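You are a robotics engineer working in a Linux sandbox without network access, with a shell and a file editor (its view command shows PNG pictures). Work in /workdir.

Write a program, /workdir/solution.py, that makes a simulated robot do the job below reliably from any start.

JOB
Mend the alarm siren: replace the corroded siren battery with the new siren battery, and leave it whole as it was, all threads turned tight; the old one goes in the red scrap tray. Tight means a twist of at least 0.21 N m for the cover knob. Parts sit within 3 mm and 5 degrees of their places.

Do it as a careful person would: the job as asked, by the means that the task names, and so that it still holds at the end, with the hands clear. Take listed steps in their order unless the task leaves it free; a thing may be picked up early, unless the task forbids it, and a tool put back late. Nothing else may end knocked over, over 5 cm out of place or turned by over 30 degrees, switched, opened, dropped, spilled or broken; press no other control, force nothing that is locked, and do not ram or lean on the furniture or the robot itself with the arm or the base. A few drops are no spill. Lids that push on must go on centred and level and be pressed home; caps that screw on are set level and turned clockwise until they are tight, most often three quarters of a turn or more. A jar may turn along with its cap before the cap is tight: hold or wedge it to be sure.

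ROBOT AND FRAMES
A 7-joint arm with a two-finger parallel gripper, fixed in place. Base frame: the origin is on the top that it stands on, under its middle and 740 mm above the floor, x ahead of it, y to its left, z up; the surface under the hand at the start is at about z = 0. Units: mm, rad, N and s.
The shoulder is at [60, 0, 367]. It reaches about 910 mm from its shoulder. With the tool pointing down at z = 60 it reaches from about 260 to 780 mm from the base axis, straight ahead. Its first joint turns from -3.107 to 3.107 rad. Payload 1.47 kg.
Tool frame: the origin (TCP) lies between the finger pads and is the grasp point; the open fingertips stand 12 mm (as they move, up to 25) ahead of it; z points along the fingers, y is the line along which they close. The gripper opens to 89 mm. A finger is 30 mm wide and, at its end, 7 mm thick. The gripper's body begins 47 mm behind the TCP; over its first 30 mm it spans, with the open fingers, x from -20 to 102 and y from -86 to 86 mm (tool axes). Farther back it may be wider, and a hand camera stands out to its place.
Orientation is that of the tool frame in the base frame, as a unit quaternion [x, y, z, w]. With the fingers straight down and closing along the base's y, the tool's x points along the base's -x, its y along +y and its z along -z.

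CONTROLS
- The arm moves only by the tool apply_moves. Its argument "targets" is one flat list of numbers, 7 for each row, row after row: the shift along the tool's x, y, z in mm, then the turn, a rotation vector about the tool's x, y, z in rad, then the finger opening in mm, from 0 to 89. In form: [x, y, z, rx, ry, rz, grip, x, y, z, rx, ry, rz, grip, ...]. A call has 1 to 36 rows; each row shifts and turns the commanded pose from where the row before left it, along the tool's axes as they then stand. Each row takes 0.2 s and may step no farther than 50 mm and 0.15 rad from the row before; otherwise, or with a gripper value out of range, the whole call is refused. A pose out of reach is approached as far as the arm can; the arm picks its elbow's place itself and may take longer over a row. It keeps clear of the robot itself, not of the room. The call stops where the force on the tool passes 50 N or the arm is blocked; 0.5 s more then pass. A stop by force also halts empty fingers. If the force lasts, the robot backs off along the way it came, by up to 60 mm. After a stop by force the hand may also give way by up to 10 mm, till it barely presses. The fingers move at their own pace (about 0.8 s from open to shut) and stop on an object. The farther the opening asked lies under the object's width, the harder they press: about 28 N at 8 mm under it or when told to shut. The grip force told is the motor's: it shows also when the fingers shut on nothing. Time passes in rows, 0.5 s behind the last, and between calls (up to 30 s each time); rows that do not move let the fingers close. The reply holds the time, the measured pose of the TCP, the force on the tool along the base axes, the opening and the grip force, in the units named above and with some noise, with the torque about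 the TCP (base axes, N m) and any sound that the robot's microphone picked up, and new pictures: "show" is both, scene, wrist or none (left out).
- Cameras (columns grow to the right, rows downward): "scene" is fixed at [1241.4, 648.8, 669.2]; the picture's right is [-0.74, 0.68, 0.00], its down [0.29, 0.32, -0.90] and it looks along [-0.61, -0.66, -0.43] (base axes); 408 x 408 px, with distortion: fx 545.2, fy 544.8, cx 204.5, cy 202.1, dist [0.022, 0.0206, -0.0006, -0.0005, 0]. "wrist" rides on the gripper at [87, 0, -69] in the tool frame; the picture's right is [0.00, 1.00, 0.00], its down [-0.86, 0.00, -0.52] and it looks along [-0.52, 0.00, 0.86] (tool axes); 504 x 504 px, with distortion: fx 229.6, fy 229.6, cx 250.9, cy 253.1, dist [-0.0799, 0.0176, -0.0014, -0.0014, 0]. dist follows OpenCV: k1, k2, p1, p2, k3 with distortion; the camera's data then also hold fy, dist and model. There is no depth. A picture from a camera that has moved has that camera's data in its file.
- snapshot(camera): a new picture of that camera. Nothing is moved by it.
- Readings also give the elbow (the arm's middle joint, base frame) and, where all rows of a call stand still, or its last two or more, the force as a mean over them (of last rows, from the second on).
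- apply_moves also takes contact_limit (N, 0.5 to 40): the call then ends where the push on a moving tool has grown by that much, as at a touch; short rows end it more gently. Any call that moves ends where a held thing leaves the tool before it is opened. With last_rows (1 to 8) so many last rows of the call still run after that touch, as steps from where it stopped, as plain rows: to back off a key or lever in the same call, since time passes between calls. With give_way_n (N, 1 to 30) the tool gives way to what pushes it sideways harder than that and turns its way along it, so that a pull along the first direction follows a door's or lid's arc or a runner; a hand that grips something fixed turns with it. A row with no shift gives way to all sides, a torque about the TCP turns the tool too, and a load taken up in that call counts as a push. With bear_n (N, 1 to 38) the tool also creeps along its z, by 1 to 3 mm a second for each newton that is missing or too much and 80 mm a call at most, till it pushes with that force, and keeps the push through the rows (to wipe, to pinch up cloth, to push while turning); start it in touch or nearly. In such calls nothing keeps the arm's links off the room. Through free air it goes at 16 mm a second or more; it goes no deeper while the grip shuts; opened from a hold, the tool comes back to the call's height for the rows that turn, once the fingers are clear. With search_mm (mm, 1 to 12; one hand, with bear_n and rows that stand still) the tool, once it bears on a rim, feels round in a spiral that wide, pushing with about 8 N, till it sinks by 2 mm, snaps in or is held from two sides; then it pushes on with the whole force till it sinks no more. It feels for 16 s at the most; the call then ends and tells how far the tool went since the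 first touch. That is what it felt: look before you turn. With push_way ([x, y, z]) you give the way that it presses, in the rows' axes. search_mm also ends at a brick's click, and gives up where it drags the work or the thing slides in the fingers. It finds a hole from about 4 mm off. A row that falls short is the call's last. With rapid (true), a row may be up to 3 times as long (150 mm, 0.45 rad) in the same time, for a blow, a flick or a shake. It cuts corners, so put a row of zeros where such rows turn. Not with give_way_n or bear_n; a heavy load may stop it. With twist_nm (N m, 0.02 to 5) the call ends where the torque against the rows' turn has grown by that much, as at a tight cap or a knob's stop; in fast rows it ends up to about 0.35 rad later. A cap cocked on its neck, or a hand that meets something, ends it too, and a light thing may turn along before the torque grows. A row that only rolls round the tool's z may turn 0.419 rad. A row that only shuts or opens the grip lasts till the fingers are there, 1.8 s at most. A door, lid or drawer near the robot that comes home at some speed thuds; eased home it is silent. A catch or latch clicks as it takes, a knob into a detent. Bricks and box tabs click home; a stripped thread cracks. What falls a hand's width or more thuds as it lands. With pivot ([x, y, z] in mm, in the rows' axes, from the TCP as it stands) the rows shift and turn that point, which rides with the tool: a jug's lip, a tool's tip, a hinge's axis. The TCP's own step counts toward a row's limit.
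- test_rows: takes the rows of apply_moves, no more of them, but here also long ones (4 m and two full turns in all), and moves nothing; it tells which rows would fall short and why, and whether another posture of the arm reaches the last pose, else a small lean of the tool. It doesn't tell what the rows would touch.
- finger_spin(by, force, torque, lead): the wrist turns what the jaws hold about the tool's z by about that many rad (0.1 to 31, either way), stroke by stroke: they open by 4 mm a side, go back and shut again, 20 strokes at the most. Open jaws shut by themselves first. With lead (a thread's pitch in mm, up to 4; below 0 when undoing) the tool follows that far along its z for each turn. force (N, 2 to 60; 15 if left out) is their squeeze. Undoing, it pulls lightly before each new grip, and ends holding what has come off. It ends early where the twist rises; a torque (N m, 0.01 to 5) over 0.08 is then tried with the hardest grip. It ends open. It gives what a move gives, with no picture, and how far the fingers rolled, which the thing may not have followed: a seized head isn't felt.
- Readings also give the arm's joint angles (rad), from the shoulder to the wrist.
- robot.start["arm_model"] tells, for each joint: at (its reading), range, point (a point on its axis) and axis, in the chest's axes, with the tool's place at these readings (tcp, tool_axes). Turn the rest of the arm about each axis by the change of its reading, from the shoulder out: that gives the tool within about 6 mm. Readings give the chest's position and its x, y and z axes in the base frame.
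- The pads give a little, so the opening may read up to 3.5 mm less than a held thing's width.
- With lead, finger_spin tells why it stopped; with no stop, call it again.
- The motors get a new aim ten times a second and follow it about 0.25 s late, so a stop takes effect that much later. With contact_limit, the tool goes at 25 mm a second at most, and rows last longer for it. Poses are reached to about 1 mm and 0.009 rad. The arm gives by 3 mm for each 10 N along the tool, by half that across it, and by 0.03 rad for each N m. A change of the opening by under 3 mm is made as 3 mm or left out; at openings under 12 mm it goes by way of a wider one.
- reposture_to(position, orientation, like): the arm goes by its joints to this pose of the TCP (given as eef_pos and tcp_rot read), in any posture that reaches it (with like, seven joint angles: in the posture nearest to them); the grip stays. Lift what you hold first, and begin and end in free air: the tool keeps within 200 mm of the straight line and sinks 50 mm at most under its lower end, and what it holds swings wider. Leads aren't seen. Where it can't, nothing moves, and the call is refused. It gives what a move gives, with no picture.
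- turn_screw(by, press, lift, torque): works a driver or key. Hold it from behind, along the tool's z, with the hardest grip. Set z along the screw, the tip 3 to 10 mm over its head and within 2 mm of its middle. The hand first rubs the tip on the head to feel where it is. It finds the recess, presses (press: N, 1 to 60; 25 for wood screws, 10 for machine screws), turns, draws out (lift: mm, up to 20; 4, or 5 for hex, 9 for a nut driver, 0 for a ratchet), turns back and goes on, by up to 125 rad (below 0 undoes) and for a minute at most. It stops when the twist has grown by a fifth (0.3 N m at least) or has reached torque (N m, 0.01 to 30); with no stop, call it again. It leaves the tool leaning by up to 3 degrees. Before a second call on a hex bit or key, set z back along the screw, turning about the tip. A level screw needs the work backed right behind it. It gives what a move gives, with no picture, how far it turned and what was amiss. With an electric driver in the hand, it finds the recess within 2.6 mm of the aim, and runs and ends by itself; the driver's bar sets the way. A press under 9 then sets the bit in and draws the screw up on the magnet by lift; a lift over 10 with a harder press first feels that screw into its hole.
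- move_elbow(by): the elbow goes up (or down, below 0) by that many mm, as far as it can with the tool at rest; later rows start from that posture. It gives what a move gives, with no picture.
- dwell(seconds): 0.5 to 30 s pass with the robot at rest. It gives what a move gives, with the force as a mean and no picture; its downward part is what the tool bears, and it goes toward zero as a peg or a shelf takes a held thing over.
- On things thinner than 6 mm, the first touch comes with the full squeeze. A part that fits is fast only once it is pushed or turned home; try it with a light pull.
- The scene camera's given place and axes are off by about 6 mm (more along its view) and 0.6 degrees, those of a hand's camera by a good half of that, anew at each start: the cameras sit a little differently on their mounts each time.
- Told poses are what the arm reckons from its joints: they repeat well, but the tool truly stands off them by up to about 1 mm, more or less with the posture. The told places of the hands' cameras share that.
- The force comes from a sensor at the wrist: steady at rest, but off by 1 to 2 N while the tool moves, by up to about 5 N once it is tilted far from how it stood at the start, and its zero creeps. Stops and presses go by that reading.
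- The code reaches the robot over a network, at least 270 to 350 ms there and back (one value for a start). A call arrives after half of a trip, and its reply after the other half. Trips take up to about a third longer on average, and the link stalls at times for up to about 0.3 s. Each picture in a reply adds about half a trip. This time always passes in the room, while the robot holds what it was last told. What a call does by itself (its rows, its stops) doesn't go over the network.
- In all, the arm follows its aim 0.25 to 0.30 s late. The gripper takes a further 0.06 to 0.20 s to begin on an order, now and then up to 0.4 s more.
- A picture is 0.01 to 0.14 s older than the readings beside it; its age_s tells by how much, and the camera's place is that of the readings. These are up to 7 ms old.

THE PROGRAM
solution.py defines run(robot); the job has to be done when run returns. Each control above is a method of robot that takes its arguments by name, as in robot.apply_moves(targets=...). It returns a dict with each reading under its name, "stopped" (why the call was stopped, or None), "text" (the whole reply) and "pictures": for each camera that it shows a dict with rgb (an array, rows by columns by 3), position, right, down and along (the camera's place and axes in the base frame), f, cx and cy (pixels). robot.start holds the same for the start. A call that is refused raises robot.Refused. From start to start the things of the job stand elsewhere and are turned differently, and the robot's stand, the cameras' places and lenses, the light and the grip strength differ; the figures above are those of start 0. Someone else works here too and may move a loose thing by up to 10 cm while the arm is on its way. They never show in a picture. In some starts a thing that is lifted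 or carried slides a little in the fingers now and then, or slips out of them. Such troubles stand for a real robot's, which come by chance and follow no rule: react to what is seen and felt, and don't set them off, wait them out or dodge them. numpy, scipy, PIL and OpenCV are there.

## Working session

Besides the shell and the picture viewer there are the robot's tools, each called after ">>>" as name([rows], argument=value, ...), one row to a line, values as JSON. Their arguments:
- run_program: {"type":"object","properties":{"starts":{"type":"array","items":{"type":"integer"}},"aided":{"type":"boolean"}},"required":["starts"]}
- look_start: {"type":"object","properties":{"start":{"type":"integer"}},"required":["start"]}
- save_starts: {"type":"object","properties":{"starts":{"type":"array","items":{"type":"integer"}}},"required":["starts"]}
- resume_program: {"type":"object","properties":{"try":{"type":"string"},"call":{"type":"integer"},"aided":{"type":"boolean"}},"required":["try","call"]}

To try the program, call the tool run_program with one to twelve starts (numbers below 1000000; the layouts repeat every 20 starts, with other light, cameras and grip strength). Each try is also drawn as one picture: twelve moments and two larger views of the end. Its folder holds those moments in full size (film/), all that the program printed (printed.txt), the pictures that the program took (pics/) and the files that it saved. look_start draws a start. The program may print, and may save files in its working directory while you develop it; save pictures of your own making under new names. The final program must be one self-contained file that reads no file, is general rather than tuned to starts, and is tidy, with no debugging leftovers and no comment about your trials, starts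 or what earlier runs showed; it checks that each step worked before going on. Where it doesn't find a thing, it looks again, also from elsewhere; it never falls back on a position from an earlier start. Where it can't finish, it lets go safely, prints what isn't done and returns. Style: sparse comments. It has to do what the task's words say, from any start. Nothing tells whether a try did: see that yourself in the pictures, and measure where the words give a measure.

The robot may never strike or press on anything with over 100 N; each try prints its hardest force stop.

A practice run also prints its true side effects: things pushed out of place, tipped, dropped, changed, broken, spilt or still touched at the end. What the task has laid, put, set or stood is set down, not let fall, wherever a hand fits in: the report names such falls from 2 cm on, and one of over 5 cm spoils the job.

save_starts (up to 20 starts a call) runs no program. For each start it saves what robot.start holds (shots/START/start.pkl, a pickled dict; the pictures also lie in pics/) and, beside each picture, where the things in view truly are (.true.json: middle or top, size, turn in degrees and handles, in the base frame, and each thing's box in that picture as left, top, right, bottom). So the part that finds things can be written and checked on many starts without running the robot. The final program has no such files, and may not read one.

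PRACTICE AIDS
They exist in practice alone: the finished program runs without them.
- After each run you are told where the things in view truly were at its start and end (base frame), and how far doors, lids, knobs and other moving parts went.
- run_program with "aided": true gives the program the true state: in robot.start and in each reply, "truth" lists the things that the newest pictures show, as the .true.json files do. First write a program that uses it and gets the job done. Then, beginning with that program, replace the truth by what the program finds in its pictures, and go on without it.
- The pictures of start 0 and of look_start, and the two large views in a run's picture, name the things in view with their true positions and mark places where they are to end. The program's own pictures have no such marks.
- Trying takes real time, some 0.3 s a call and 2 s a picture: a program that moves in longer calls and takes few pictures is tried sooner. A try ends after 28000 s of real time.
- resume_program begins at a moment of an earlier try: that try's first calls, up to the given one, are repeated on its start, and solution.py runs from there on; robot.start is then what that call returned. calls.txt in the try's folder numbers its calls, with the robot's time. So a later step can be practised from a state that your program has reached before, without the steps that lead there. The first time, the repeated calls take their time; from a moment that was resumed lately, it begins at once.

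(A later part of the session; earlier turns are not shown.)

>>> run_program(starts=[108,111,112,113,114,115])

```text
start 108: the program ran to its end; ended at 713 s after 178 calls; force stops 0; side effects: none; picture: runs/026_start108/film.png
truly, at the start (base frame, mm): new siren battery middle [624.0, -281.0, 22.0], turned 18.0 degrees; siren cover middle [450.0, -310.0, 59.0], turned 180.0 degrees; cover knob middle [388.0, -310.0, 85.0], turned 180.0 degrees; scrap top [790.0, -310.0, 4.0], turned 180.0 degrees; leaflet middle [554.0, -585.0, 133.0], turned 178.0 degrees
truly, at the end (base frame, mm): siren cover middle [450.0, -310.0, 59.0], turned -180.0 degrees; cover knob middle [388.0, -310.0, 85.0], turned -38.0 degrees; corroded siren battery middle [770.0, -301.0, 26.0], turned -112.0 degrees; scrap top [790.0, -310.0, 4.0], turned 180.0 degrees; red scrap tray middle [790.0, -310.0, 15.0], turned 180.0 degrees; leaflet middle [554.0, -585.0, 133.0], turned 178.0 degrees
knob height 0.264961088115669
The siren is mended, and the corroded battery is in the scrap tray.

start 111: the program ran to its end; ended at 742 s after 186 calls; force stops 0; side effects: none; picture: runs/026_start111/film.png
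truly, at the start (base frame, mm): new siren battery middle [571.0, -328.0, 22.0], turned 130.0 degrees; siren cover middle [350.0, -310.0, 59.0], turned 180.0 degrees; cover knob middle [288.0, -310.0, 85.0], turned 180.0 degrees; scrap top [690.0, -310.0, 4.0], turned 180.0 degrees; leaflet middle [277.0, -588.0, 133.0], turned -171.0 degrees
truly, at the end (base frame, mm): siren cover middle [350.0, -311.0, 59.0], turned -180.0 degrees; cover knob middle [288.0, -310.0, 85.0], turned -31.0 degrees; corroded siren battery middle [691.0, -310.0, 26.0], turned -116.0 degrees; scrap top [690.0, -310.0, 4.0], turned 180.0 degrees; red scrap tray middle [690.0, -310.0, 15.0], turned 180.0 degrees
feel_in [ 405.  -309.6   59.3]
knob height -0.1204615260268298
The siren is mended, and the corroded battery is in the scrap tray.

start 112: the program ran to its end; ended at 785 s after 210 calls; force stops 0; side effects: none; picture: runs/026_start112/film.png
truly, at the start (base frame, mm): new siren battery middle [536.0, -34.0, 22.0], turned -80.0 degrees; siren cover middle [400.0, -210.0, 59.0], turned 180.0 degrees; cover knob middle [338.0, -210.0, 85.0], turned 180.0 degrees; scrap top [740.0, -210.0, 4.0], turned 180.0 degrees
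truly, at the end (base frame, mm): siren cover middle [401.0, -210.0, 59.0], turned -180.0 degrees; cover knob middle [338.0, -210.0, 85.0], turned -80.0 degrees; corroded siren battery middle [727.0, -211.0, 19.0], turned -1.0 degrees; scrap top [738.0, -210.0, 4.0], turned -180.0 degrees; red scrap tray middle [738.0, -210.0, 15.0], turned -180.0 degrees
   FOUND corroded battery posture 2 (572.3 -199.2 0.0 y55.2 t0.0)
Trying again: the corroded battery has tipped over.
feel_in [ 455.3 -208.6   59.7]
   FOUND cover knob posture 0 (419.3 -64.8 0.0 y14.7 t0.0)
knob height -0.3496844701357844
The siren is mended, and the corroded battery is in the scrap tray.

start 113: the program ran to its end; ended at 750 s after 190 calls; force stops 0; side effects: none; picture: runs/026_start113/film.png
truly, at the start (base frame, mm): new siren battery middle [449.0, -136.0, 22.0], turned -177.0 degrees; siren cover middle [300.0, -310.0, 59.0], turned 180.0 degrees; cover knob middle [238.0, -310.0, 85.0], turned 180.0 degrees; scrap top [640.0, -310.0, 4.0], turned 180.0 degrees; leaflet middle [190.0, -568.0, 133.0], turned 172.0 degrees
truly, at the end (base frame, mm): siren cover middle [300.0, -311.0, 59.0], turned 180.0 degrees; cover knob middle [238.0, -310.0, 85.0], turned -109.0 degrees; corroded siren battery middle [640.0, -314.0, 26.0], turned -163.0 degrees; scrap top [640.0, -310.0, 4.0], turned 180.0 degrees; red scrap tray middle [640.0, -310.0, 15.0], turned 180.0 degrees
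   FOUND cover knob posture 0 (364.0 -156.2 0.0 y13.2 t0.0)
knob height -0.6566909615252285
The siren is mended, and the corroded battery is in the scrap tray.

start 114: the program ran to its end; ended at 699 s after 178 calls; force stops 0; side effects: none; picture: runs/026_start114/film.png
truly, at the start (base frame, mm): new siren battery middle [501.0, -356.0, 22.0], turned -110.0 degrees; siren cover middle [300.0, -310.0, 59.0], turned 180.0 degrees; cover knob middle [238.0, -310.0, 85.0], turned 180.0 degrees; scrap top [640.0, -310.0, 4.0], turned 180.0 degrees; red scrap tray middle [640.0, -310.0, 15.0], turned 180.0 degrees
truly, at the end (base frame, mm): siren cover middle [300.0, -311.0, 59.0], turned -180.0 degrees; cover knob middle [238.0, -310.0, 85.0], turned -124.0 degrees; corroded siren battery middle [641.0, -312.0, 26.0], turned -163.0 degrees; scrap top [640.0, -310.0, 4.0], turned 180.0 degrees; red scrap tray middle [640.0, -310.0, 15.0], turned 180.0 degrees
knob height -0.07931002262712639
The siren is mended, and the corroded battery is in the scrap tray.

start 115: the program ran to its end; ended at 402 s after 106 calls; force stops 6, the hardest at 63 N; side effects: none; picture: runs/026_start115/film.png
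truly, at the start (base frame, mm): new siren battery middle [541.0, -76.0, 22.0], turned 137.0 degrees; siren cover middle [300.0, -210.0, 59.0], turned 180.0 degrees; cover knob middle [238.0, -210.0, 85.0], turned 180.0 degrees; scrap top [640.0, -210.0, 4.0], turned 180.0 degrees; red scrap tray middle [640.0, -210.0, 15.0], turned 180.0 degrees
truly, at the end (base frame, mm): new siren battery middle [541.0, -76.0, 22.0], turned 137.0 degrees; siren cover middle [400.0, 19.0, 43.0], turned 180.0 degrees; cover knob middle [500.0, -213.0, 9.0], turned -38.0 degrees; corroded siren battery middle [641.0, -215.0, 26.0], turned -155.0 degrees; scrap top [640.0, -210.0, 4.0], turned 180.0 degrees; leaflet middle [399.0, -433.0, 133.0], turned -174.0 degrees
Trying again: the hand met something on its way.
Trying again: the hand met something on its way.
Trying again: the hand met something on its way.
Trying again: the hand met something on its way.
Trying again: the hand met something on its way.
Stopped: the hand met something on its way. Not done: fit the new battery, fit the cover, screw the knob on tight, check the result.
```

```bash
cd /workdir/dev; ls; cat tr.sh; ./tr.sh 026_start115 70 106 | cut -c1-220
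```

```text
bak1
build.sh
c1.py
clean.py
col.py
common.py
d_replay.py
d_slip.py
d_tail.py
e1.py
e2.py
e3.py
e3x.py
e4.py
e4x.py
e5.py
e6.py
e7.py
e8.py
e9.py
k_tmp.py
lib0.py
lib1.py
mk.sh
mont.py
ortho.py
p0_head.py
p2_geo.py
p2b_shapes.py
p3_view.py
p4_things.py
p5_fit.py
p5b_bench.py
p6_arm.py
p7_hand.py
p8_job.py
spy.py
sub.py
t1.py
t10.py
t11.py
t12.py
t13.py
t14.py
t2.py
t20.py
t21.py
t22.py
t23.py
t24.py
t25.py
t26.py
t3.py
t4.py
t5.py
t6.py
t7.py
t8.py
t9.py
tr.sh
#!/bin/sh
# usage: tr.sh run from to [cols] [truth prefix]
awk -v a="$2" -v b="$3" '/^[0-9]/{n=$1} n>=a && n<=b' /workdir/runs/$1/trace.txt | grep -v "\.reach \|look_around" | sed "s/Tz [-0-9.]* //; s/{'show': 'wrist'}//; s/j7 [-0-9.]* //; s/: the force on the tool changed.*|/ TOUCH |/; s/'contact_limit': /cl/; s/stand_up\.//; s/  */ /g" | python3 -c "
import sys,re
for l in sys.stdin:
    l=l.rstrip()
    if '|' in l:
        a,b=l.split('|',1); w=a.split(' ',2); w[1]='.'.join(w[1].split('.')[-3:])
        l=' '.join(w)+' '.join(re.findall(r'${5:-XXX}\[[^]]*\]/\S*',b))+' '+' '.join(re.findall(r'hear.*',b))
    print(l[:${4:-170}])"
70 park.set_down t334 [400.7, 20.3, 131.2] yaw-0.1 [0.002, 0.002] F [0.1, -0.7, 0.8] w 63.6  
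 follow siren cover True m0.98 f0.99 (400.7 20.0 0.0 y179.7 t0.0)
71 inspect_holder.travel.go t338 [355.7, -209.9, 130.3] yaw-90.0 [-0.006, 0.003] F [0.1, -0.6, 0.7] w 51.5  
72 inspect_holder t339 [355.2, -209.6, 130.1] yaw-89.8 [-0.006, 0.003] F [0.0, -0.4, 0.7] w 51.5  
 follow corroded battery True m0.93 f0.59 (355.2 -209.0 16.0 y-90.1 t0.0)
73 straddle.travel.go t340 [355.2, -208.9, 164.9] yaw-90.1 [-0.001, -0.001] F [0.3, -0.9, 0.7] w 51.5  
74 scrap.take.straddle t341 [355.2, -209.0, 165.0] yaw-90.1 [-0.003, 0.0] F [0.3, -1.0, 0.7] w 51.5  
 follow corroded battery True m0.90 f0.62 (355.1 -209.0 16.0 y-90.2 t0.0)
75 take.straddle.go t345 [355.1, -209.1, 101.1] yaw-90.1 [-0.004, -0.001] F [0.1, -0.6, 0.7] w 51.5 {cl6}  
76 scrap.take.straddle t346 [355.1, -209.0, 101.2] yaw-90.1 [-0.004, -0.001] F [0.2, -0.5, 0.8] w 51.5  
 follow corroded battery True m0.85 f0.63 (355.1 -209.2 16.0 y-90.1 t0.0)
78 scrap.take.straddle t349 [354.7, -208.5, 58.7] yaw-90.2 [0.003, 0.003] F [0.1, -0.8, 0.6] w 51.5 {cl5}  
79 take.straddle.unmoved t350 [354.6, -208.5, 59.0] yaw-90.2 [0.003, 0.003] F [0.2, -1.0, 0.7] w 51.5  
 follow corroded battery True m0.65 f0.44 (355.1 -208.1 16.0 y-90.1 t0.0)
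80 scrap.take.fingers t353 [354.6, -208.5, 58.9] yaw-90.2 [0.003, 0.003] F [-0.1, -0.7, 1.0] w 30.0  
81 hover.travel.go t356 [355.1, -208.6, 107.8] yaw-90.2 [0.003, 0.003] F [0.4, -0.7, -0.8] w 30.0 {cl12}  
82 hover.travel.go t359 [640.0, -213.0, 107.5] yaw-65.3 [-0.002, 0.001] F [-0.2, -0.5, -0.9] w 30.0  
83 hover.travel.go t360 [639.9, -212.2, 96.8] yaw-65.3 [-0.002, 0.001] F [0.3, -0.9, -1.0] w 30.0 {cl6}  
84 scrap.hover.check_hold t361 [640.0, -212.1, 96.9] yaw-65.3 [-0.002, 0.001] F [0.4, -0.8, -0.6] w 30.0  
 hold corroded battery [-0.3 0. 42.8] yaw0.1 [-0.003 -0. ] m0.56 (639.8 -211.8 54.1 y-65.3 t0.1)
85 scrap.view_past_load t363 [640.0, -212.1, 96.9] yaw-65.3 [-0.002, 0.001] F [0.3, -0.9, -0.9] w 30.0  
 follow scrap tray True m0.87 f0.77 (640.3 -209.3 -0.0 y-0.1 t0.0)
86 scrap.lower.go t365 [640.3, -211.7, 71.1] yaw-65.3 [-0.001, 0.003] F [0.3, -0.5, -0.6] w 30.0 {cl6}  
88 scrap.lower.check_hold t367 [639.9, -211.7, 69.4] yaw-64.8 [-0.002, 0.001] F [0.2, -0.9, -0.6] w 30.0  
 hold corroded battery [-0.3 0. 42.9] yaw0.1 [-0.003 -0. ] m0.47 (639.7 -211.4 26.5 y-64.9 t0.1)
89 scrap.lower t371 [640.1, -212.0, 46.7] yaw-64.8 [-0.002, 0.001] F [0.3, -1.0, 0.7] w 30.0 {cl4} stopped in row 15 TOUCH  
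 lowered corroded battery gap-0.2 off0.4
90 scrap.release.fingers t373 [640.1, -212.0, 46.6] yaw-64.8 [-0.001, 0.003] F [-0.1, -0.9, 0.8] w 51.2  
91 scrap.release.go t374 [639.7, -212.4, 91.5] yaw-64.8 [-0.002, 0.001] F [0.2, -0.6, 0.5] w 51.2  
92 in_tray.travel.go t376 [639.9, -209.1, 149.9] yaw-20.0 [0.004, -0.001] F [0.1, -0.8, 0.4] w 88.8  
93 scrap.in_tray t377 [640.6, -209.1, 150.1] yaw-19.9 [0.004, -0.001] F [0.1, -0.9, 0.5] w 88.8  
 follow scrap tray True m0.96 f0.72 (641.6 -209.3 -0.0 y-0.1 t0.0)
 in tray True
94 straddle.travel.go t385 [640.2, -209.7, 327.7] yaw-19.9 [0.004, -0.001] F [-0.2, -1.0, 0.6] w 88.8 {cl12}  
95 straddle.travel.go t388 [569.9, -582.3, 329.1] yaw-77.3 [0.22, -0.293] F [-0.3, 3.3, 1.1] w 50.7 stopped in row 11: the force on the tool passed its limit at 50 N (the
96 straddle.travel.go t390 [570.4, -582.1, 340.8] yaw-77.4 [0.22, -0.291] F [-0.9, 4.4, -1.5] w 50.7 {cl12}  
97 straddle.travel.go t391 [576.6, -587.4, 340.3] yaw-80.3 [0.24, -0.339] F [-0.5, 4.2, -0.3] w 50.7 stopped in row 2: the force on the tool passed its limit at 63 N (the
98 straddle.travel.go t393 [577.1, -585.1, 352.2] yaw-80.0 [0.242, -0.32] F [0.0, 0.6, -0.2] w 50.7 {cl12}  
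99 straddle.travel.go t394 [579.7, -587.6, 351.5] yaw-81.0 [0.242, -0.346] F [0.5, -0.3, 1.0] w 50.7 stopped in row 2: the force on the tool passed its limit at 50 N (the
100 straddle.travel.go t395 [578.7, -586.7, 361.9] yaw-80.8 [0.24, -0.336] F [-0.1, -0.5, 0.6] w 50.7 {cl12}  
101 straddle.travel.go t396 [582.8, -589.3, 363.8] yaw-82.4 [0.253, -0.357] F [-0.2, 0.3, 0.8] w 50.7 stopped in row 2: the force on the tool passed its limit at 50 N (th
102 straddle.travel.go t398 [581.9, -587.9, 371.4] yaw-82.1 [0.251, -0.347] F [-0.1, -0.3, 0.5] w 50.7 {cl12}  
103 straddle.travel.go t399 [586.2, -590.1, 373.1] yaw-83.5 [0.26, -0.364] F [0.1, -0.3, 0.8] w 50.7 stopped in row 2: the force on the tool passed its limit at 55 N (the
104 straddle.travel.go t400 [585.9, -589.8, 381.7] yaw-83.4 [0.258, -0.361] F [-0.1, 0.4, 0.4] w 50.7 {cl12}  
105 straddle.travel.go t401 [591.5, -592.9, 383.6] yaw-84.6 [0.265, -0.385] F [0.6, 2.3, 0.2] w 50.7 stopped in row 2: the force on the tool passed its limit at 61 N (the
106 let_go t402 [589.6, -591.1, 382.0] yaw-84.3 [0.262, -0.372] F [-0.3, -0.1, 1.0] w 50.7  
```

View /workdir/runs/026_start115/film.png

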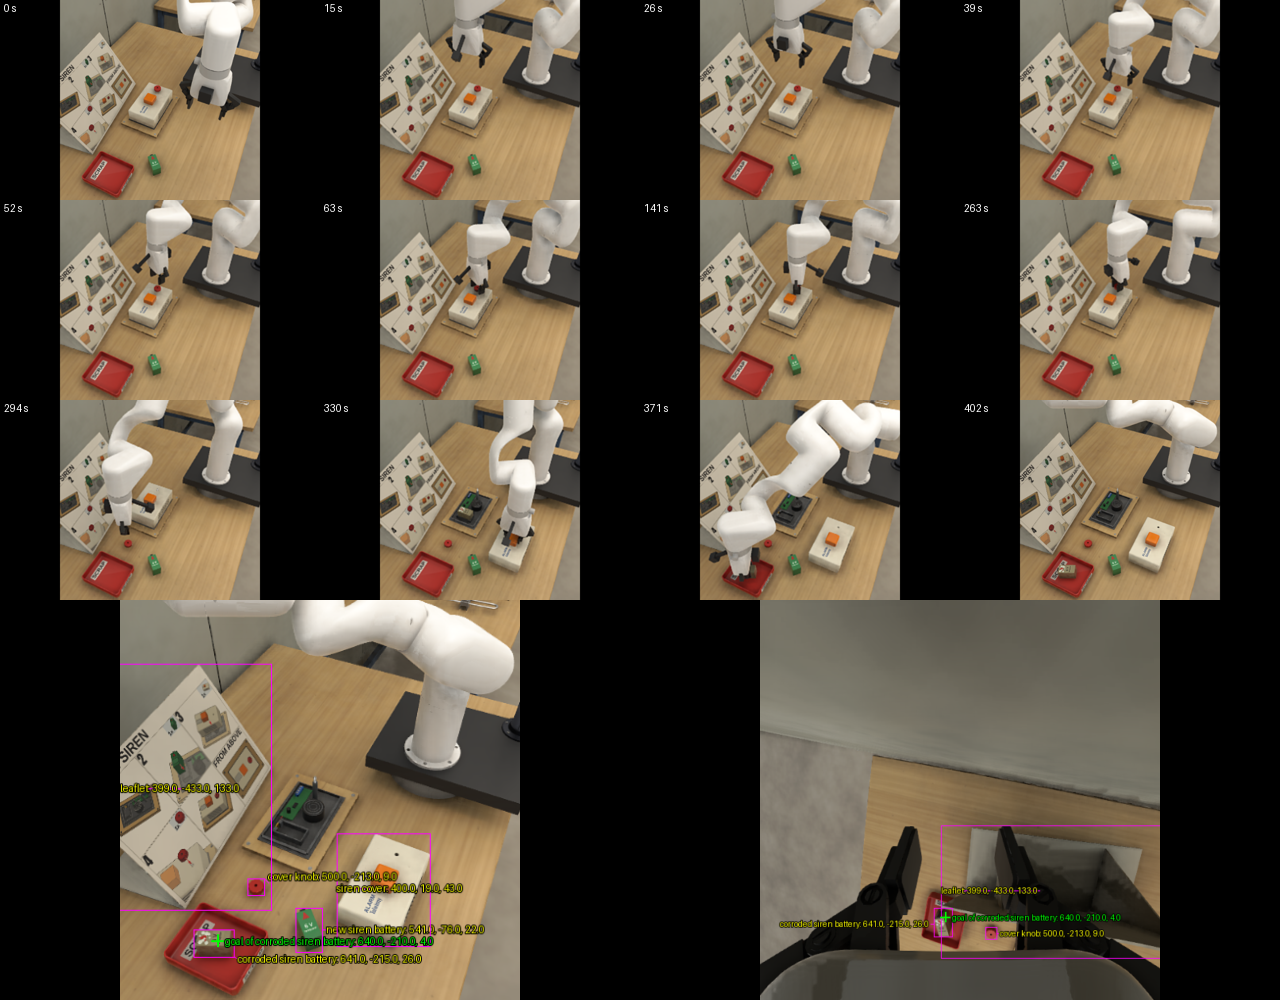

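```bash
cd /workdir/dev; ./tr.sh 026_start115 0 14 | cut -c1-220; head -20 ../runs/026_start115/trace.txt | cut -c1-250; grep -n "new battery" ../runs/026_start115/trace.txt | cut -c1-250
```

```text
1 survey.go t1 [440.1, 49.2, 330.7] yaw-179.9 [0.004, 0.0] F [0.5, -0.2, 0.5] w 88.8  
2 survey.go t5 [302.1, -210.9, 330.0] yaw-179.9 [0.002, -0.002] F [0.0, -0.3, 0.3] w 88.8  
 calibrate (300.3 -209.9 0.0 y-179.7 t0.0) m0.89 [ 85.69 1.44 -67.56]
1 survey.go t1 [440.1, 49.2, 330.7] yaw-179.9 [0.004, 0.0] F [0.5, -0.2, 0.5] Tz 0.0 w 88.8 j7 -2.623    | 
2 survey.go t5 [302.1, -210.9, 330.0] yaw-179.9 [0.002, -0.002] F [0.0, -0.3, 0.3] Tz 0.01 w 88.8 j7 -3.019    | 
3 survey.look_around.travel.go t9 [301.0, -211.5, 289.7] yaw93.8 [-0.003, -0.0] F [-0.1, 0.2, 0.5] Tz 0.0 w 88.8 j7 -1.696    | 
4 survey.look_around.travel.mind_elbow t11 [301.1, -211.1, 289.7] yaw93.8 [-0.004, 0.001] F [-0.1, -0.1, 0.5] Tz 0.0 w 88.8 j7 -2.295 {'by': 400}   | 
5 survey.look_around.view_past_load t12 [301.1, -211.1, 289.7] yaw93.7 [-0.003, -0.0] F [0.1, -0.3, 0.4] Tz -0.01 w 88.8 j7 -2.293 {'show': 'wrist'}   | 
6 survey.look_around.travel.go t15 [301.4, -211.2, 289.7] yaw3.8 [-0.0, 0.002] F [0.3, -0.2, 0.3] Tz 0.01 w 88.8 j7 -0.859    | 
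7 survey.look_around.view_past_load t16 [301.4, -211.1, 289.7] yaw3.9 [-0.0, 0.002] F [0.2, -0.3, 0.4] Tz 0.0 w 88.8 j7 -0.86 {'show': 'wrist'}   | 
8 survey.look_around.travel.go t20 [301.2, -211.8, 289.8] yaw-86.4 [-0.001, 0.001] F [0.2, 0.3, 0.3] Tz 0.01 w 88.8 j7 0.571    | 
9 survey.look_around.view_past_load t21 [300.9, -211.7, 289.7] yaw-86.2 [-0.003, -0.0] F [0.2, 0.2, 0.3] Tz 0.0 w 88.8 j7 0.569 {'show': 'wrist'}   | 
10 survey.look_around.travel.go t24 [301.6, -211.6, 289.6] yaw-176.2 [0.002, -0.002] F [0.4, -0.1, 0.3] Tz 0.0 w 88.8 j7 1.96    | 
11 survey.look_around.travel.mind_elbow t26 [301.1, -211.7, 289.3] yaw-176.0 [0.002, 0.0] F [0.0, 0.1, 0.3] Tz 0.0 w 88.8 j7 2.267 {'by': 400}   | 
12 survey.look_around.view_past_load t27 [301.3, -211.8, 289.7] yaw-176.0 [0.002, 0.0] F [0.1, 0.0, 0.4] Tz -0.01 w 88.8 j7 2.265 {'show': 'wrist'}   | 
   calibrate (300.3 -209.9 0.0 y-179.7 t0.0) m0.89 [ 85.69   1.44 -67.56]
13 survey.look_around.travel.go t30 [239.8, -199.6, 154.8] yaw177.0 [0.0, 0.006] F [0.1, 0.0, 0.5] Tz 0.0 w 88.8 j7 2.278    | 
14 survey.look_around.view_past_load t32 [239.9, -199.5, 155.1] yaw177.0 [0.0, 0.006] F [0.3, -0.1, 0.5] Tz 0.0 w 88.8 j7 2.279 {'show': 'wrist'}   | 
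15 survey.look_around.travel.go t35 [329.7, -200.0, 155.0] yaw-81.2 [0.0, -0.003] F [0.0, -0.4, 0.2] Tz 0.0 w 88.8 j7 0.78    | 
16 survey.look_around.view_past_load t36 [329.6, -200.0, 155.2] yaw-81.4 [0.002, -0.001] F [0.1, -0.4, 0.0] Tz 0.0 w 88.8 j7 0.778 {'show': 'wrist'}   | 
17 survey.look_around.travel.go t39 [240.4, -199.6, 154.6] yaw-2.7 [0.0, -0.0] F [0.7, -0.3, 0.0] Tz 0.01 w 88.8 j7 -0.663    | 
18 survey.look_around.view_past_load t40 [240.2, -200.1, 154.8] yaw-2.9 [0.0, -0.0] F [0.4, -0.3, 0.0] Tz 0.0 w 88.8 j7 -0.663 {'show': 'wrist'}   | 
19 survey.look_around.travel.go t44 [330.2, -199.8, 154.9] yaw98.4 [-0.004, -0.002] F [0.3, -0.1, 0.0] Tz 0.0 w 88.8 j7 -2.281    | 
23:   survey {'siren cover': '(300.1 -209.7 16.0 y179.9 t0.0)', 'cover knob': '(238.1 -209.6 76.0 y179.9 t0.0)', 'new battery': '(559.4 -629.3 0.0 y-82.7 t0.0)', 'scrap tray': '(639.9 -211.3 -0.0 y0.5 t0.0)'}
```

```bash
cd /workdir/dev; cat p0_head.py p4_things.py p5_fit.py p5b_bench.py
```

```text
"""Replaces the siren's battery: knob off, cover off, swap, cover on, knob tight.

Lengths are in mm and angles in rad. A pose is a 4 x 4 matrix. The siren's frame lies on the table
under the middle of the cover, with x toward the knob.
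"""
import math
from functools import cached_property

import cv2
import numpy as np
from scipy.optimize import least_squares
from scipy.spatial.transform import Rotation

TRIES = 6
SNUG, TIGHT = 0.3, 0.5
DIP, RISE = 0.49, 1.0  # how far the hand may lean over the table, with its camera down or up
OPEN, PLAY = 89.0, 21.0
WRIST = (247.0, 76.0)  # the wrist's centre lies this far behind and beside the TCP
WRIST_REACH = 635.0
BODY_EDGE = (27.0, 0.0, -41.0)
WOOD_RGB = np.array([178.0, 151.0, 108.0])
FINGERS_DOWN = np.diag([1.0, -1.0, -1.0, 1.0])


class Thing:
    """A model, searched for by its first part. Its frame lies in the middle of its underside.

    The mark tells its ends apart. Its grips are poses of the tool in that frame.
    """

    def __init__(self, name, parts, mark=None, in_hand=None, turns=36, grip_height=0.0, grips=2):
        self.name, self.parts, self.mark, self.in_hand, self.turns = name, parts, mark, in_hand or parts, turns
        self.grips = [hang((0, 0, grip_height), yaw) for yaw in circle(grips)]
        self.round = turns == 1
        self.gripped = np.vstack([part.corners for part in (parts[0], mark) if part])
        self.corners = np.vstack([self.gripped] + [part.corners for part in parts])
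        self.middle = (parts[0].corners.min(0) + parts[0].corners.max(0)) / 2
        self.radius = np.linalg.norm(self.corners[:, :2], axis=1).max()
        self.underside = grid(*(np.linspace(-h, h, int(h / 7) + 2) for h in self.corners.max(0)[:2]), 0)
        self.upright, self.postures = self, [self]

    def span(self, grip):
        return float(np.ptp(self.gripped @ grip[:3, 1]))


class Toppled(Thing):
    """A thing turned by yaw and then fallen toward x. Tipping its x side up undoes the fall."""

    def __init__(self, thing, yaw, fall):
        T = pose(turn=(0, fall, 0)) @ flat(0, 0, 0, yaw)
        corners = carry(T, thing.corners)
        low, high = corners.min(0), corners.max(0)
        T = pose(-np.append((low + high)[:2] / 2, low[2])) @ T
        height = high[2] - low[2]
        super().__init__(thing.name, [thing.parts[0].moved(T)], thing.mark.moved(T),
                         turns=1 if thing.round and fall > 3 else 36, grip_height=max(height - 1, 27), grips=4)
        self.upright = thing

    @cached_property
    def tipping_grip(self):
        """The deepest grip whose fingertips clear the table both before and after the tipping."""
        before, after = (-carry(T, self.corners - self.middle)[:, 2].min() for T in (pose(), TIPPED))
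        depth, x = np.linalg.solve([[math.cos(DIP), -math.sin(DIP)], [math.cos(RISE), math.sin(RISE)]],
                                   [before - 2 - 15 * math.sin(DIP), after - 15 * math.sin(RISE)])
        tip = tip_reach(self.span(self.grips[0]))
        return hang(self.middle, 0, (0, DIP, 0)) @ pose((-x, 0, depth - tip))


QUARTER = math.pi / 2
TIPPED = pose((110, 0, 0), (0, -DIP - RISE, 0))
PACK = slab(29.2, 15.15, 0, 44)
ARROW = Part("reddish", np.array([(12.4, -6.8, 44), (12.4, 6.8, 44), (27.2, 0, 44)]))
OLD = Thing("corroded battery", [Part("olive", PACK, 17)], ARROW, grip_height=43)
NEW = Thing("new battery", [Part("green", PACK, 17), ARROW], ARROW, [Part("green", PACK), ARROW], grip_height=43)
KNOB = Thing("cover knob", [Part("red", drum(15.5, 6, 17), 6), Part("black", drum(3, 18.1, 18.1))],
             Part("brass", drum(7, 0, 6)), turns=1, grip_height=26.5, grips=12)
COVER = Thing("siren cover", [Part("orange", pillow(21.4, 21.4, 60, 86, 4.5), 18).moved(flat(-10, 0)),
                              Part("white", pillow(94.4, 59.4, 0, 60, 2.2), 52)], grip_height=86)
TRAY = Thing("scrap tray", [Part("red", slab(60, 74.8, 0, 29.3, 9.5), 20)])
OLD.postures += [Toppled(OLD, yaw, QUARTER) for yaw in (0, QUARTER)]
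NEW.postures += [Toppled(NEW, yaw, QUARTER) for yaw in circle(4)] + [Toppled(NEW, QUARTER, math.pi)]
KNOB.postures += [Toppled(KNOB, 0, fall) for fall in (QUARTER, math.pi)]

TRAY_FLOOR = 4.0
COVER_SEAT, HOLDER = flat(0, 0, 16), flat(-55, 0, 16, QUARTER)
KNOB_SEAT, KNOB_START = flat(62, 0, 76), flat(62, 0, 82)
SCREWS = [Part("steel", drum(4.24, 14, 14, x, y)) for x in (-113.9, 113.9) for y in (-73.9, 73.9)]
SIREN = Thing("siren", [part.moved(COVER_SEAT) for part in COVER.parts]
              + [part.moved(KNOB_SEAT) for part in KNOB.parts] + SCREWS)
BASE_SHAPES = [slab(124, 84, 0, 14), slab(95, 60, 14, 45), drum(8, 14, 88, 62)]


LIKELY, SURE = 0.45, 0.6
SLIDING = np.array([30, 30, 0, 0, 0, 0.0])
RESTING = np.array([30, 30, 0, 0, 0, 1.0])
LOOSE = np.array([30, 30, 30, 0.2, 0.2, 1.0])
IN_HAND = np.array([0.4, 0.5, 4, 0, 0, 0.005])


def refine(views, T, parts, slack, spans=(6, 3, 2), about=None, camera=None):
    """Fits a pose to the edges in the views. Slack is how far each of its six values may stray.

    With a camera, the place of that camera on its mount is fitted as well.
    """
    about = pose(carry(T, parts[0].corners).mean(0)) if about is None else about
    slack = np.append(slack, np.array([4, 4, 4, 0.01, 0.01, 0.01]) * (camera is not None))
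    free, local, mount = np.flatnonzero(slack), inv(about) @ T, camera and camera.mount

    def placed(u):
        change = np.zeros(12)
        change[free] = u * slack[free]
        if camera is not None:
            camera.mount = mount @ pose(change[6:9], change[9:])
        return about @ pose(change[:3], change[3:6]) @ local

    def misses(u, found):
        now = placed(u)
        return np.concatenate([u] + [np.sum((view.project(carry(now, points)) - pixels) * normals, 1)
                                     for view, points, pixels, normals in found])

    u = np.zeros(len(free))
    for span in spans:
        now = placed(u)
        found = [(view, *map(np.vstack, zip(*(view.edges(now, part, span)[:3] for part in parts)))) for view in views]
        u = least_squares(misses, u, args=(found,), loss="soft_l1", f_scale=0.4, max_nfev=10).x
    return placed(u)


def match(views, T, parts):
    """The share of a model's outline, as far as it is in sight, that lies on edges of its colours."""
    hits = visible = 0
    for view in views:
        for part in parts:
            points, pixels, _, count = view.edges(T, part, 2)
            hits += np.sum(np.linalg.norm(view.project(carry(T, points)) - pixels, axis=1) < 1.5)
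            visible += count
    return hits / max(visible, 12)


def filled(views, T, parts):
    return float(np.mean([view.fill(T, part) for view in views for part in parts]))


def marked(views, thing, T):
    """How plainly a thing's mark shows where it should. A mark underneath counts as faintly seen."""
    if thing.mark is None or thing.mark.corners[:, 2].max() < 10:
        return 0.3
    return max(view.fill(T, thing.mark) for view in views)


def facing(views, thing, T):
    """The same place, with the thing's ends the way that its mark shows."""
    other = T @ flat(*thing.middle, math.pi) @ pose(-thing.middle)
    return other if marked(views, thing, other) > marked(views, thing, T) + 0.1 else T


def spots(views, thing, levels, allowed):
    """Where the thing's key colour shows in about the right size; those that the views agree on come first."""
    key = thing.parts[0]
    blobs = [view.blobs(key.colour) for view in views]

    def vote(view, patches, at):
        size = max(view.area(key.corners - thing.middle + at), 1.0)
        return max((math.exp(-np.sum((view.project(at) - pixel) ** 2) / (0.2 * size) - math.log(area / size) ** 2)
                    for pixel, area in patches), default=0.0)

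    found = []
    for view, patches in zip(views, blobs):
        for pixel, area in patches:
            for level in levels:
                at = view.ground(pixel, level + thing.middle[2])
                if at is not None and allowed(at) and vote(view, [(pixel, area)], at) > 0.15:
                    found.append((sum(vote(v, p, at) for v, p in zip(views, blobs)), at))
    kept = []
    for _, at in sorted(found, key=lambda entry: -entry[0]):
        if all(np.linalg.norm(at - other) > 25 for other in kept):
            kept.append(at)
    return kept[:5]


def locate(views, thing, levels=(0,), slack=RESTING, allowed=lambda at: np.linalg.norm(at) < 1000):
    """The thing's likeliest pose and how well that matches, with no idea of its place beforehand."""
    best = None, 0.0
    for at in spots(views, thing, levels, allowed):
        guesses = [flat(*at, yaw) @ pose(-thing.middle) for yaw in circle(thing.turns)]
        guesses.sort(key=lambda T: -filled(views, T, thing.parts[:3]))
        for guess in guesses[:3]:
            T = refine(views, guess, thing.parts, slack, (8, 5, 3, 2))
            best = max(best, (T, match(views, T, thing.parts)), key=lambda entry: entry[1])
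    return (None, 0.0) if best[0] is None else (facing(views, thing, best[0]), best[1])


def settled(views, thing, T):
    """The plainest pose that matches about as well: level on the table, level higher up, or as it is."""
    x, y, z = carry(T, thing.middle)
    score = match(views, T, thing.parts)
    for height in (thing.middle[2], z):
        level = refine(views, flat(x, y, height, yaw_of(T)) @ pose(-thing.middle), thing.parts, RESTING, (3, 2))
        if match(views, level, thing.parts) > score - 0.08:
            return level
    return T


def identify(views, thing, allowed):
    """The posture and pose of a thing that may have fallen, or None."""
    finds = []
    for lying in thing.postures:
        T, _ = locate(views, lying, range(0, 90, 8), LOOSE, allowed)
        if T is None or not allowed(T[:3, 3]):
            continue
        T = settled(views, lying, T)
        score = match(views, T, lying.parts[:1])
        fill = np.mean(sorted(view.fill(T, lying.parts[0]) for view in views)[-2:])
        if score > LIKELY and fill > 0.4:
            odd = 0.5 * tilt_of(T) + 0.15 * (abs(T[2, 3]) > 1)
            finds.append((score + fill + 0.5 * marked(views, lying, T) - odd, lying, T))
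    return max(finds, key=lambda find: find[0])[1:] if finds else None


class Bench:
    """A map of the table: where it is bare, and how high things stand on it."""

    CELL, REACH = 4.0, 1000.0

    def __init__(self, views, shapes):
        axis = np.arange(-self.REACH, self.REACH, self.CELL)
        self.points = np.dstack([*np.meshgrid(axis, axis), np.zeros((len(axis), len(axis)))])
        votes = np.zeros(self.points.shape[:2])
        for view in views:
            clear = view.clear.copy()
            for shape in shapes:
                view.paint(clear, shape, 0)
            wood = cv2.morphologyEx(view.mask("wood"), cv2.MORPH_OPEN, np.ones((5, 5), np.uint8))
            votes += view.at(clear * (2.5 * wood - 1.5), view.project(self.points))
        bare = ((votes > 0) | (self.painted(shapes, 14) > 0)).astype(np.uint8)
        for change in (cv2.MORPH_OPEN, cv2.MORPH_CLOSE):
            bare = cv2.morphologyEx(bare, change, np.ones((7, 7), np.uint8))
        _, labels = cv2.connectedComponents(bare)
        # Whatever is neither table nor a known thing is taken to rise steeply from its edge.
        self.others = np.minimum(1.7 * self.distance(labels != self.at(labels, shapes[0].mean(0))), 280)

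    def cells(self, points):
        return np.clip(np.round((points[..., :2] + self.REACH) / self.CELL), 0, len(self.points) - 1).astype(np.int32)

    def at(self, image, points):
        cells = self.cells(points)
        return image[cells[..., 1], cells[..., 0]]

    def distance(self, region):
        return self.CELL * cv2.distanceTransform(region.astype(np.uint8), cv2.DIST_L2, 5)

    def painted(self, shapes, margin):
        heights = np.zeros(self.points.shape[:2], np.float32)
        for shape in sorted(shapes, key=lambda s: s[:, 2].max()):
            cv2.fillConvexPoly(heights, cv2.convexHull(self.cells(shape)), float(shape[:, 2].max()))
        size = 2 * round(margin / self.CELL) + 1
        return cv2.dilate(heights, cv2.getStructuringElement(cv2.MORPH_ELLIPSE, (size, size)))

    def heights(self, shapes, margin=0):
        return np.maximum(self.painted(shapes, margin), self.others)

    def depth(self, heights, points):
        """How far the points reach into what stands on the table; below zero, how far above it they stay."""
        return float(np.max(self.at(heights, points) - points[:, 2]))
```

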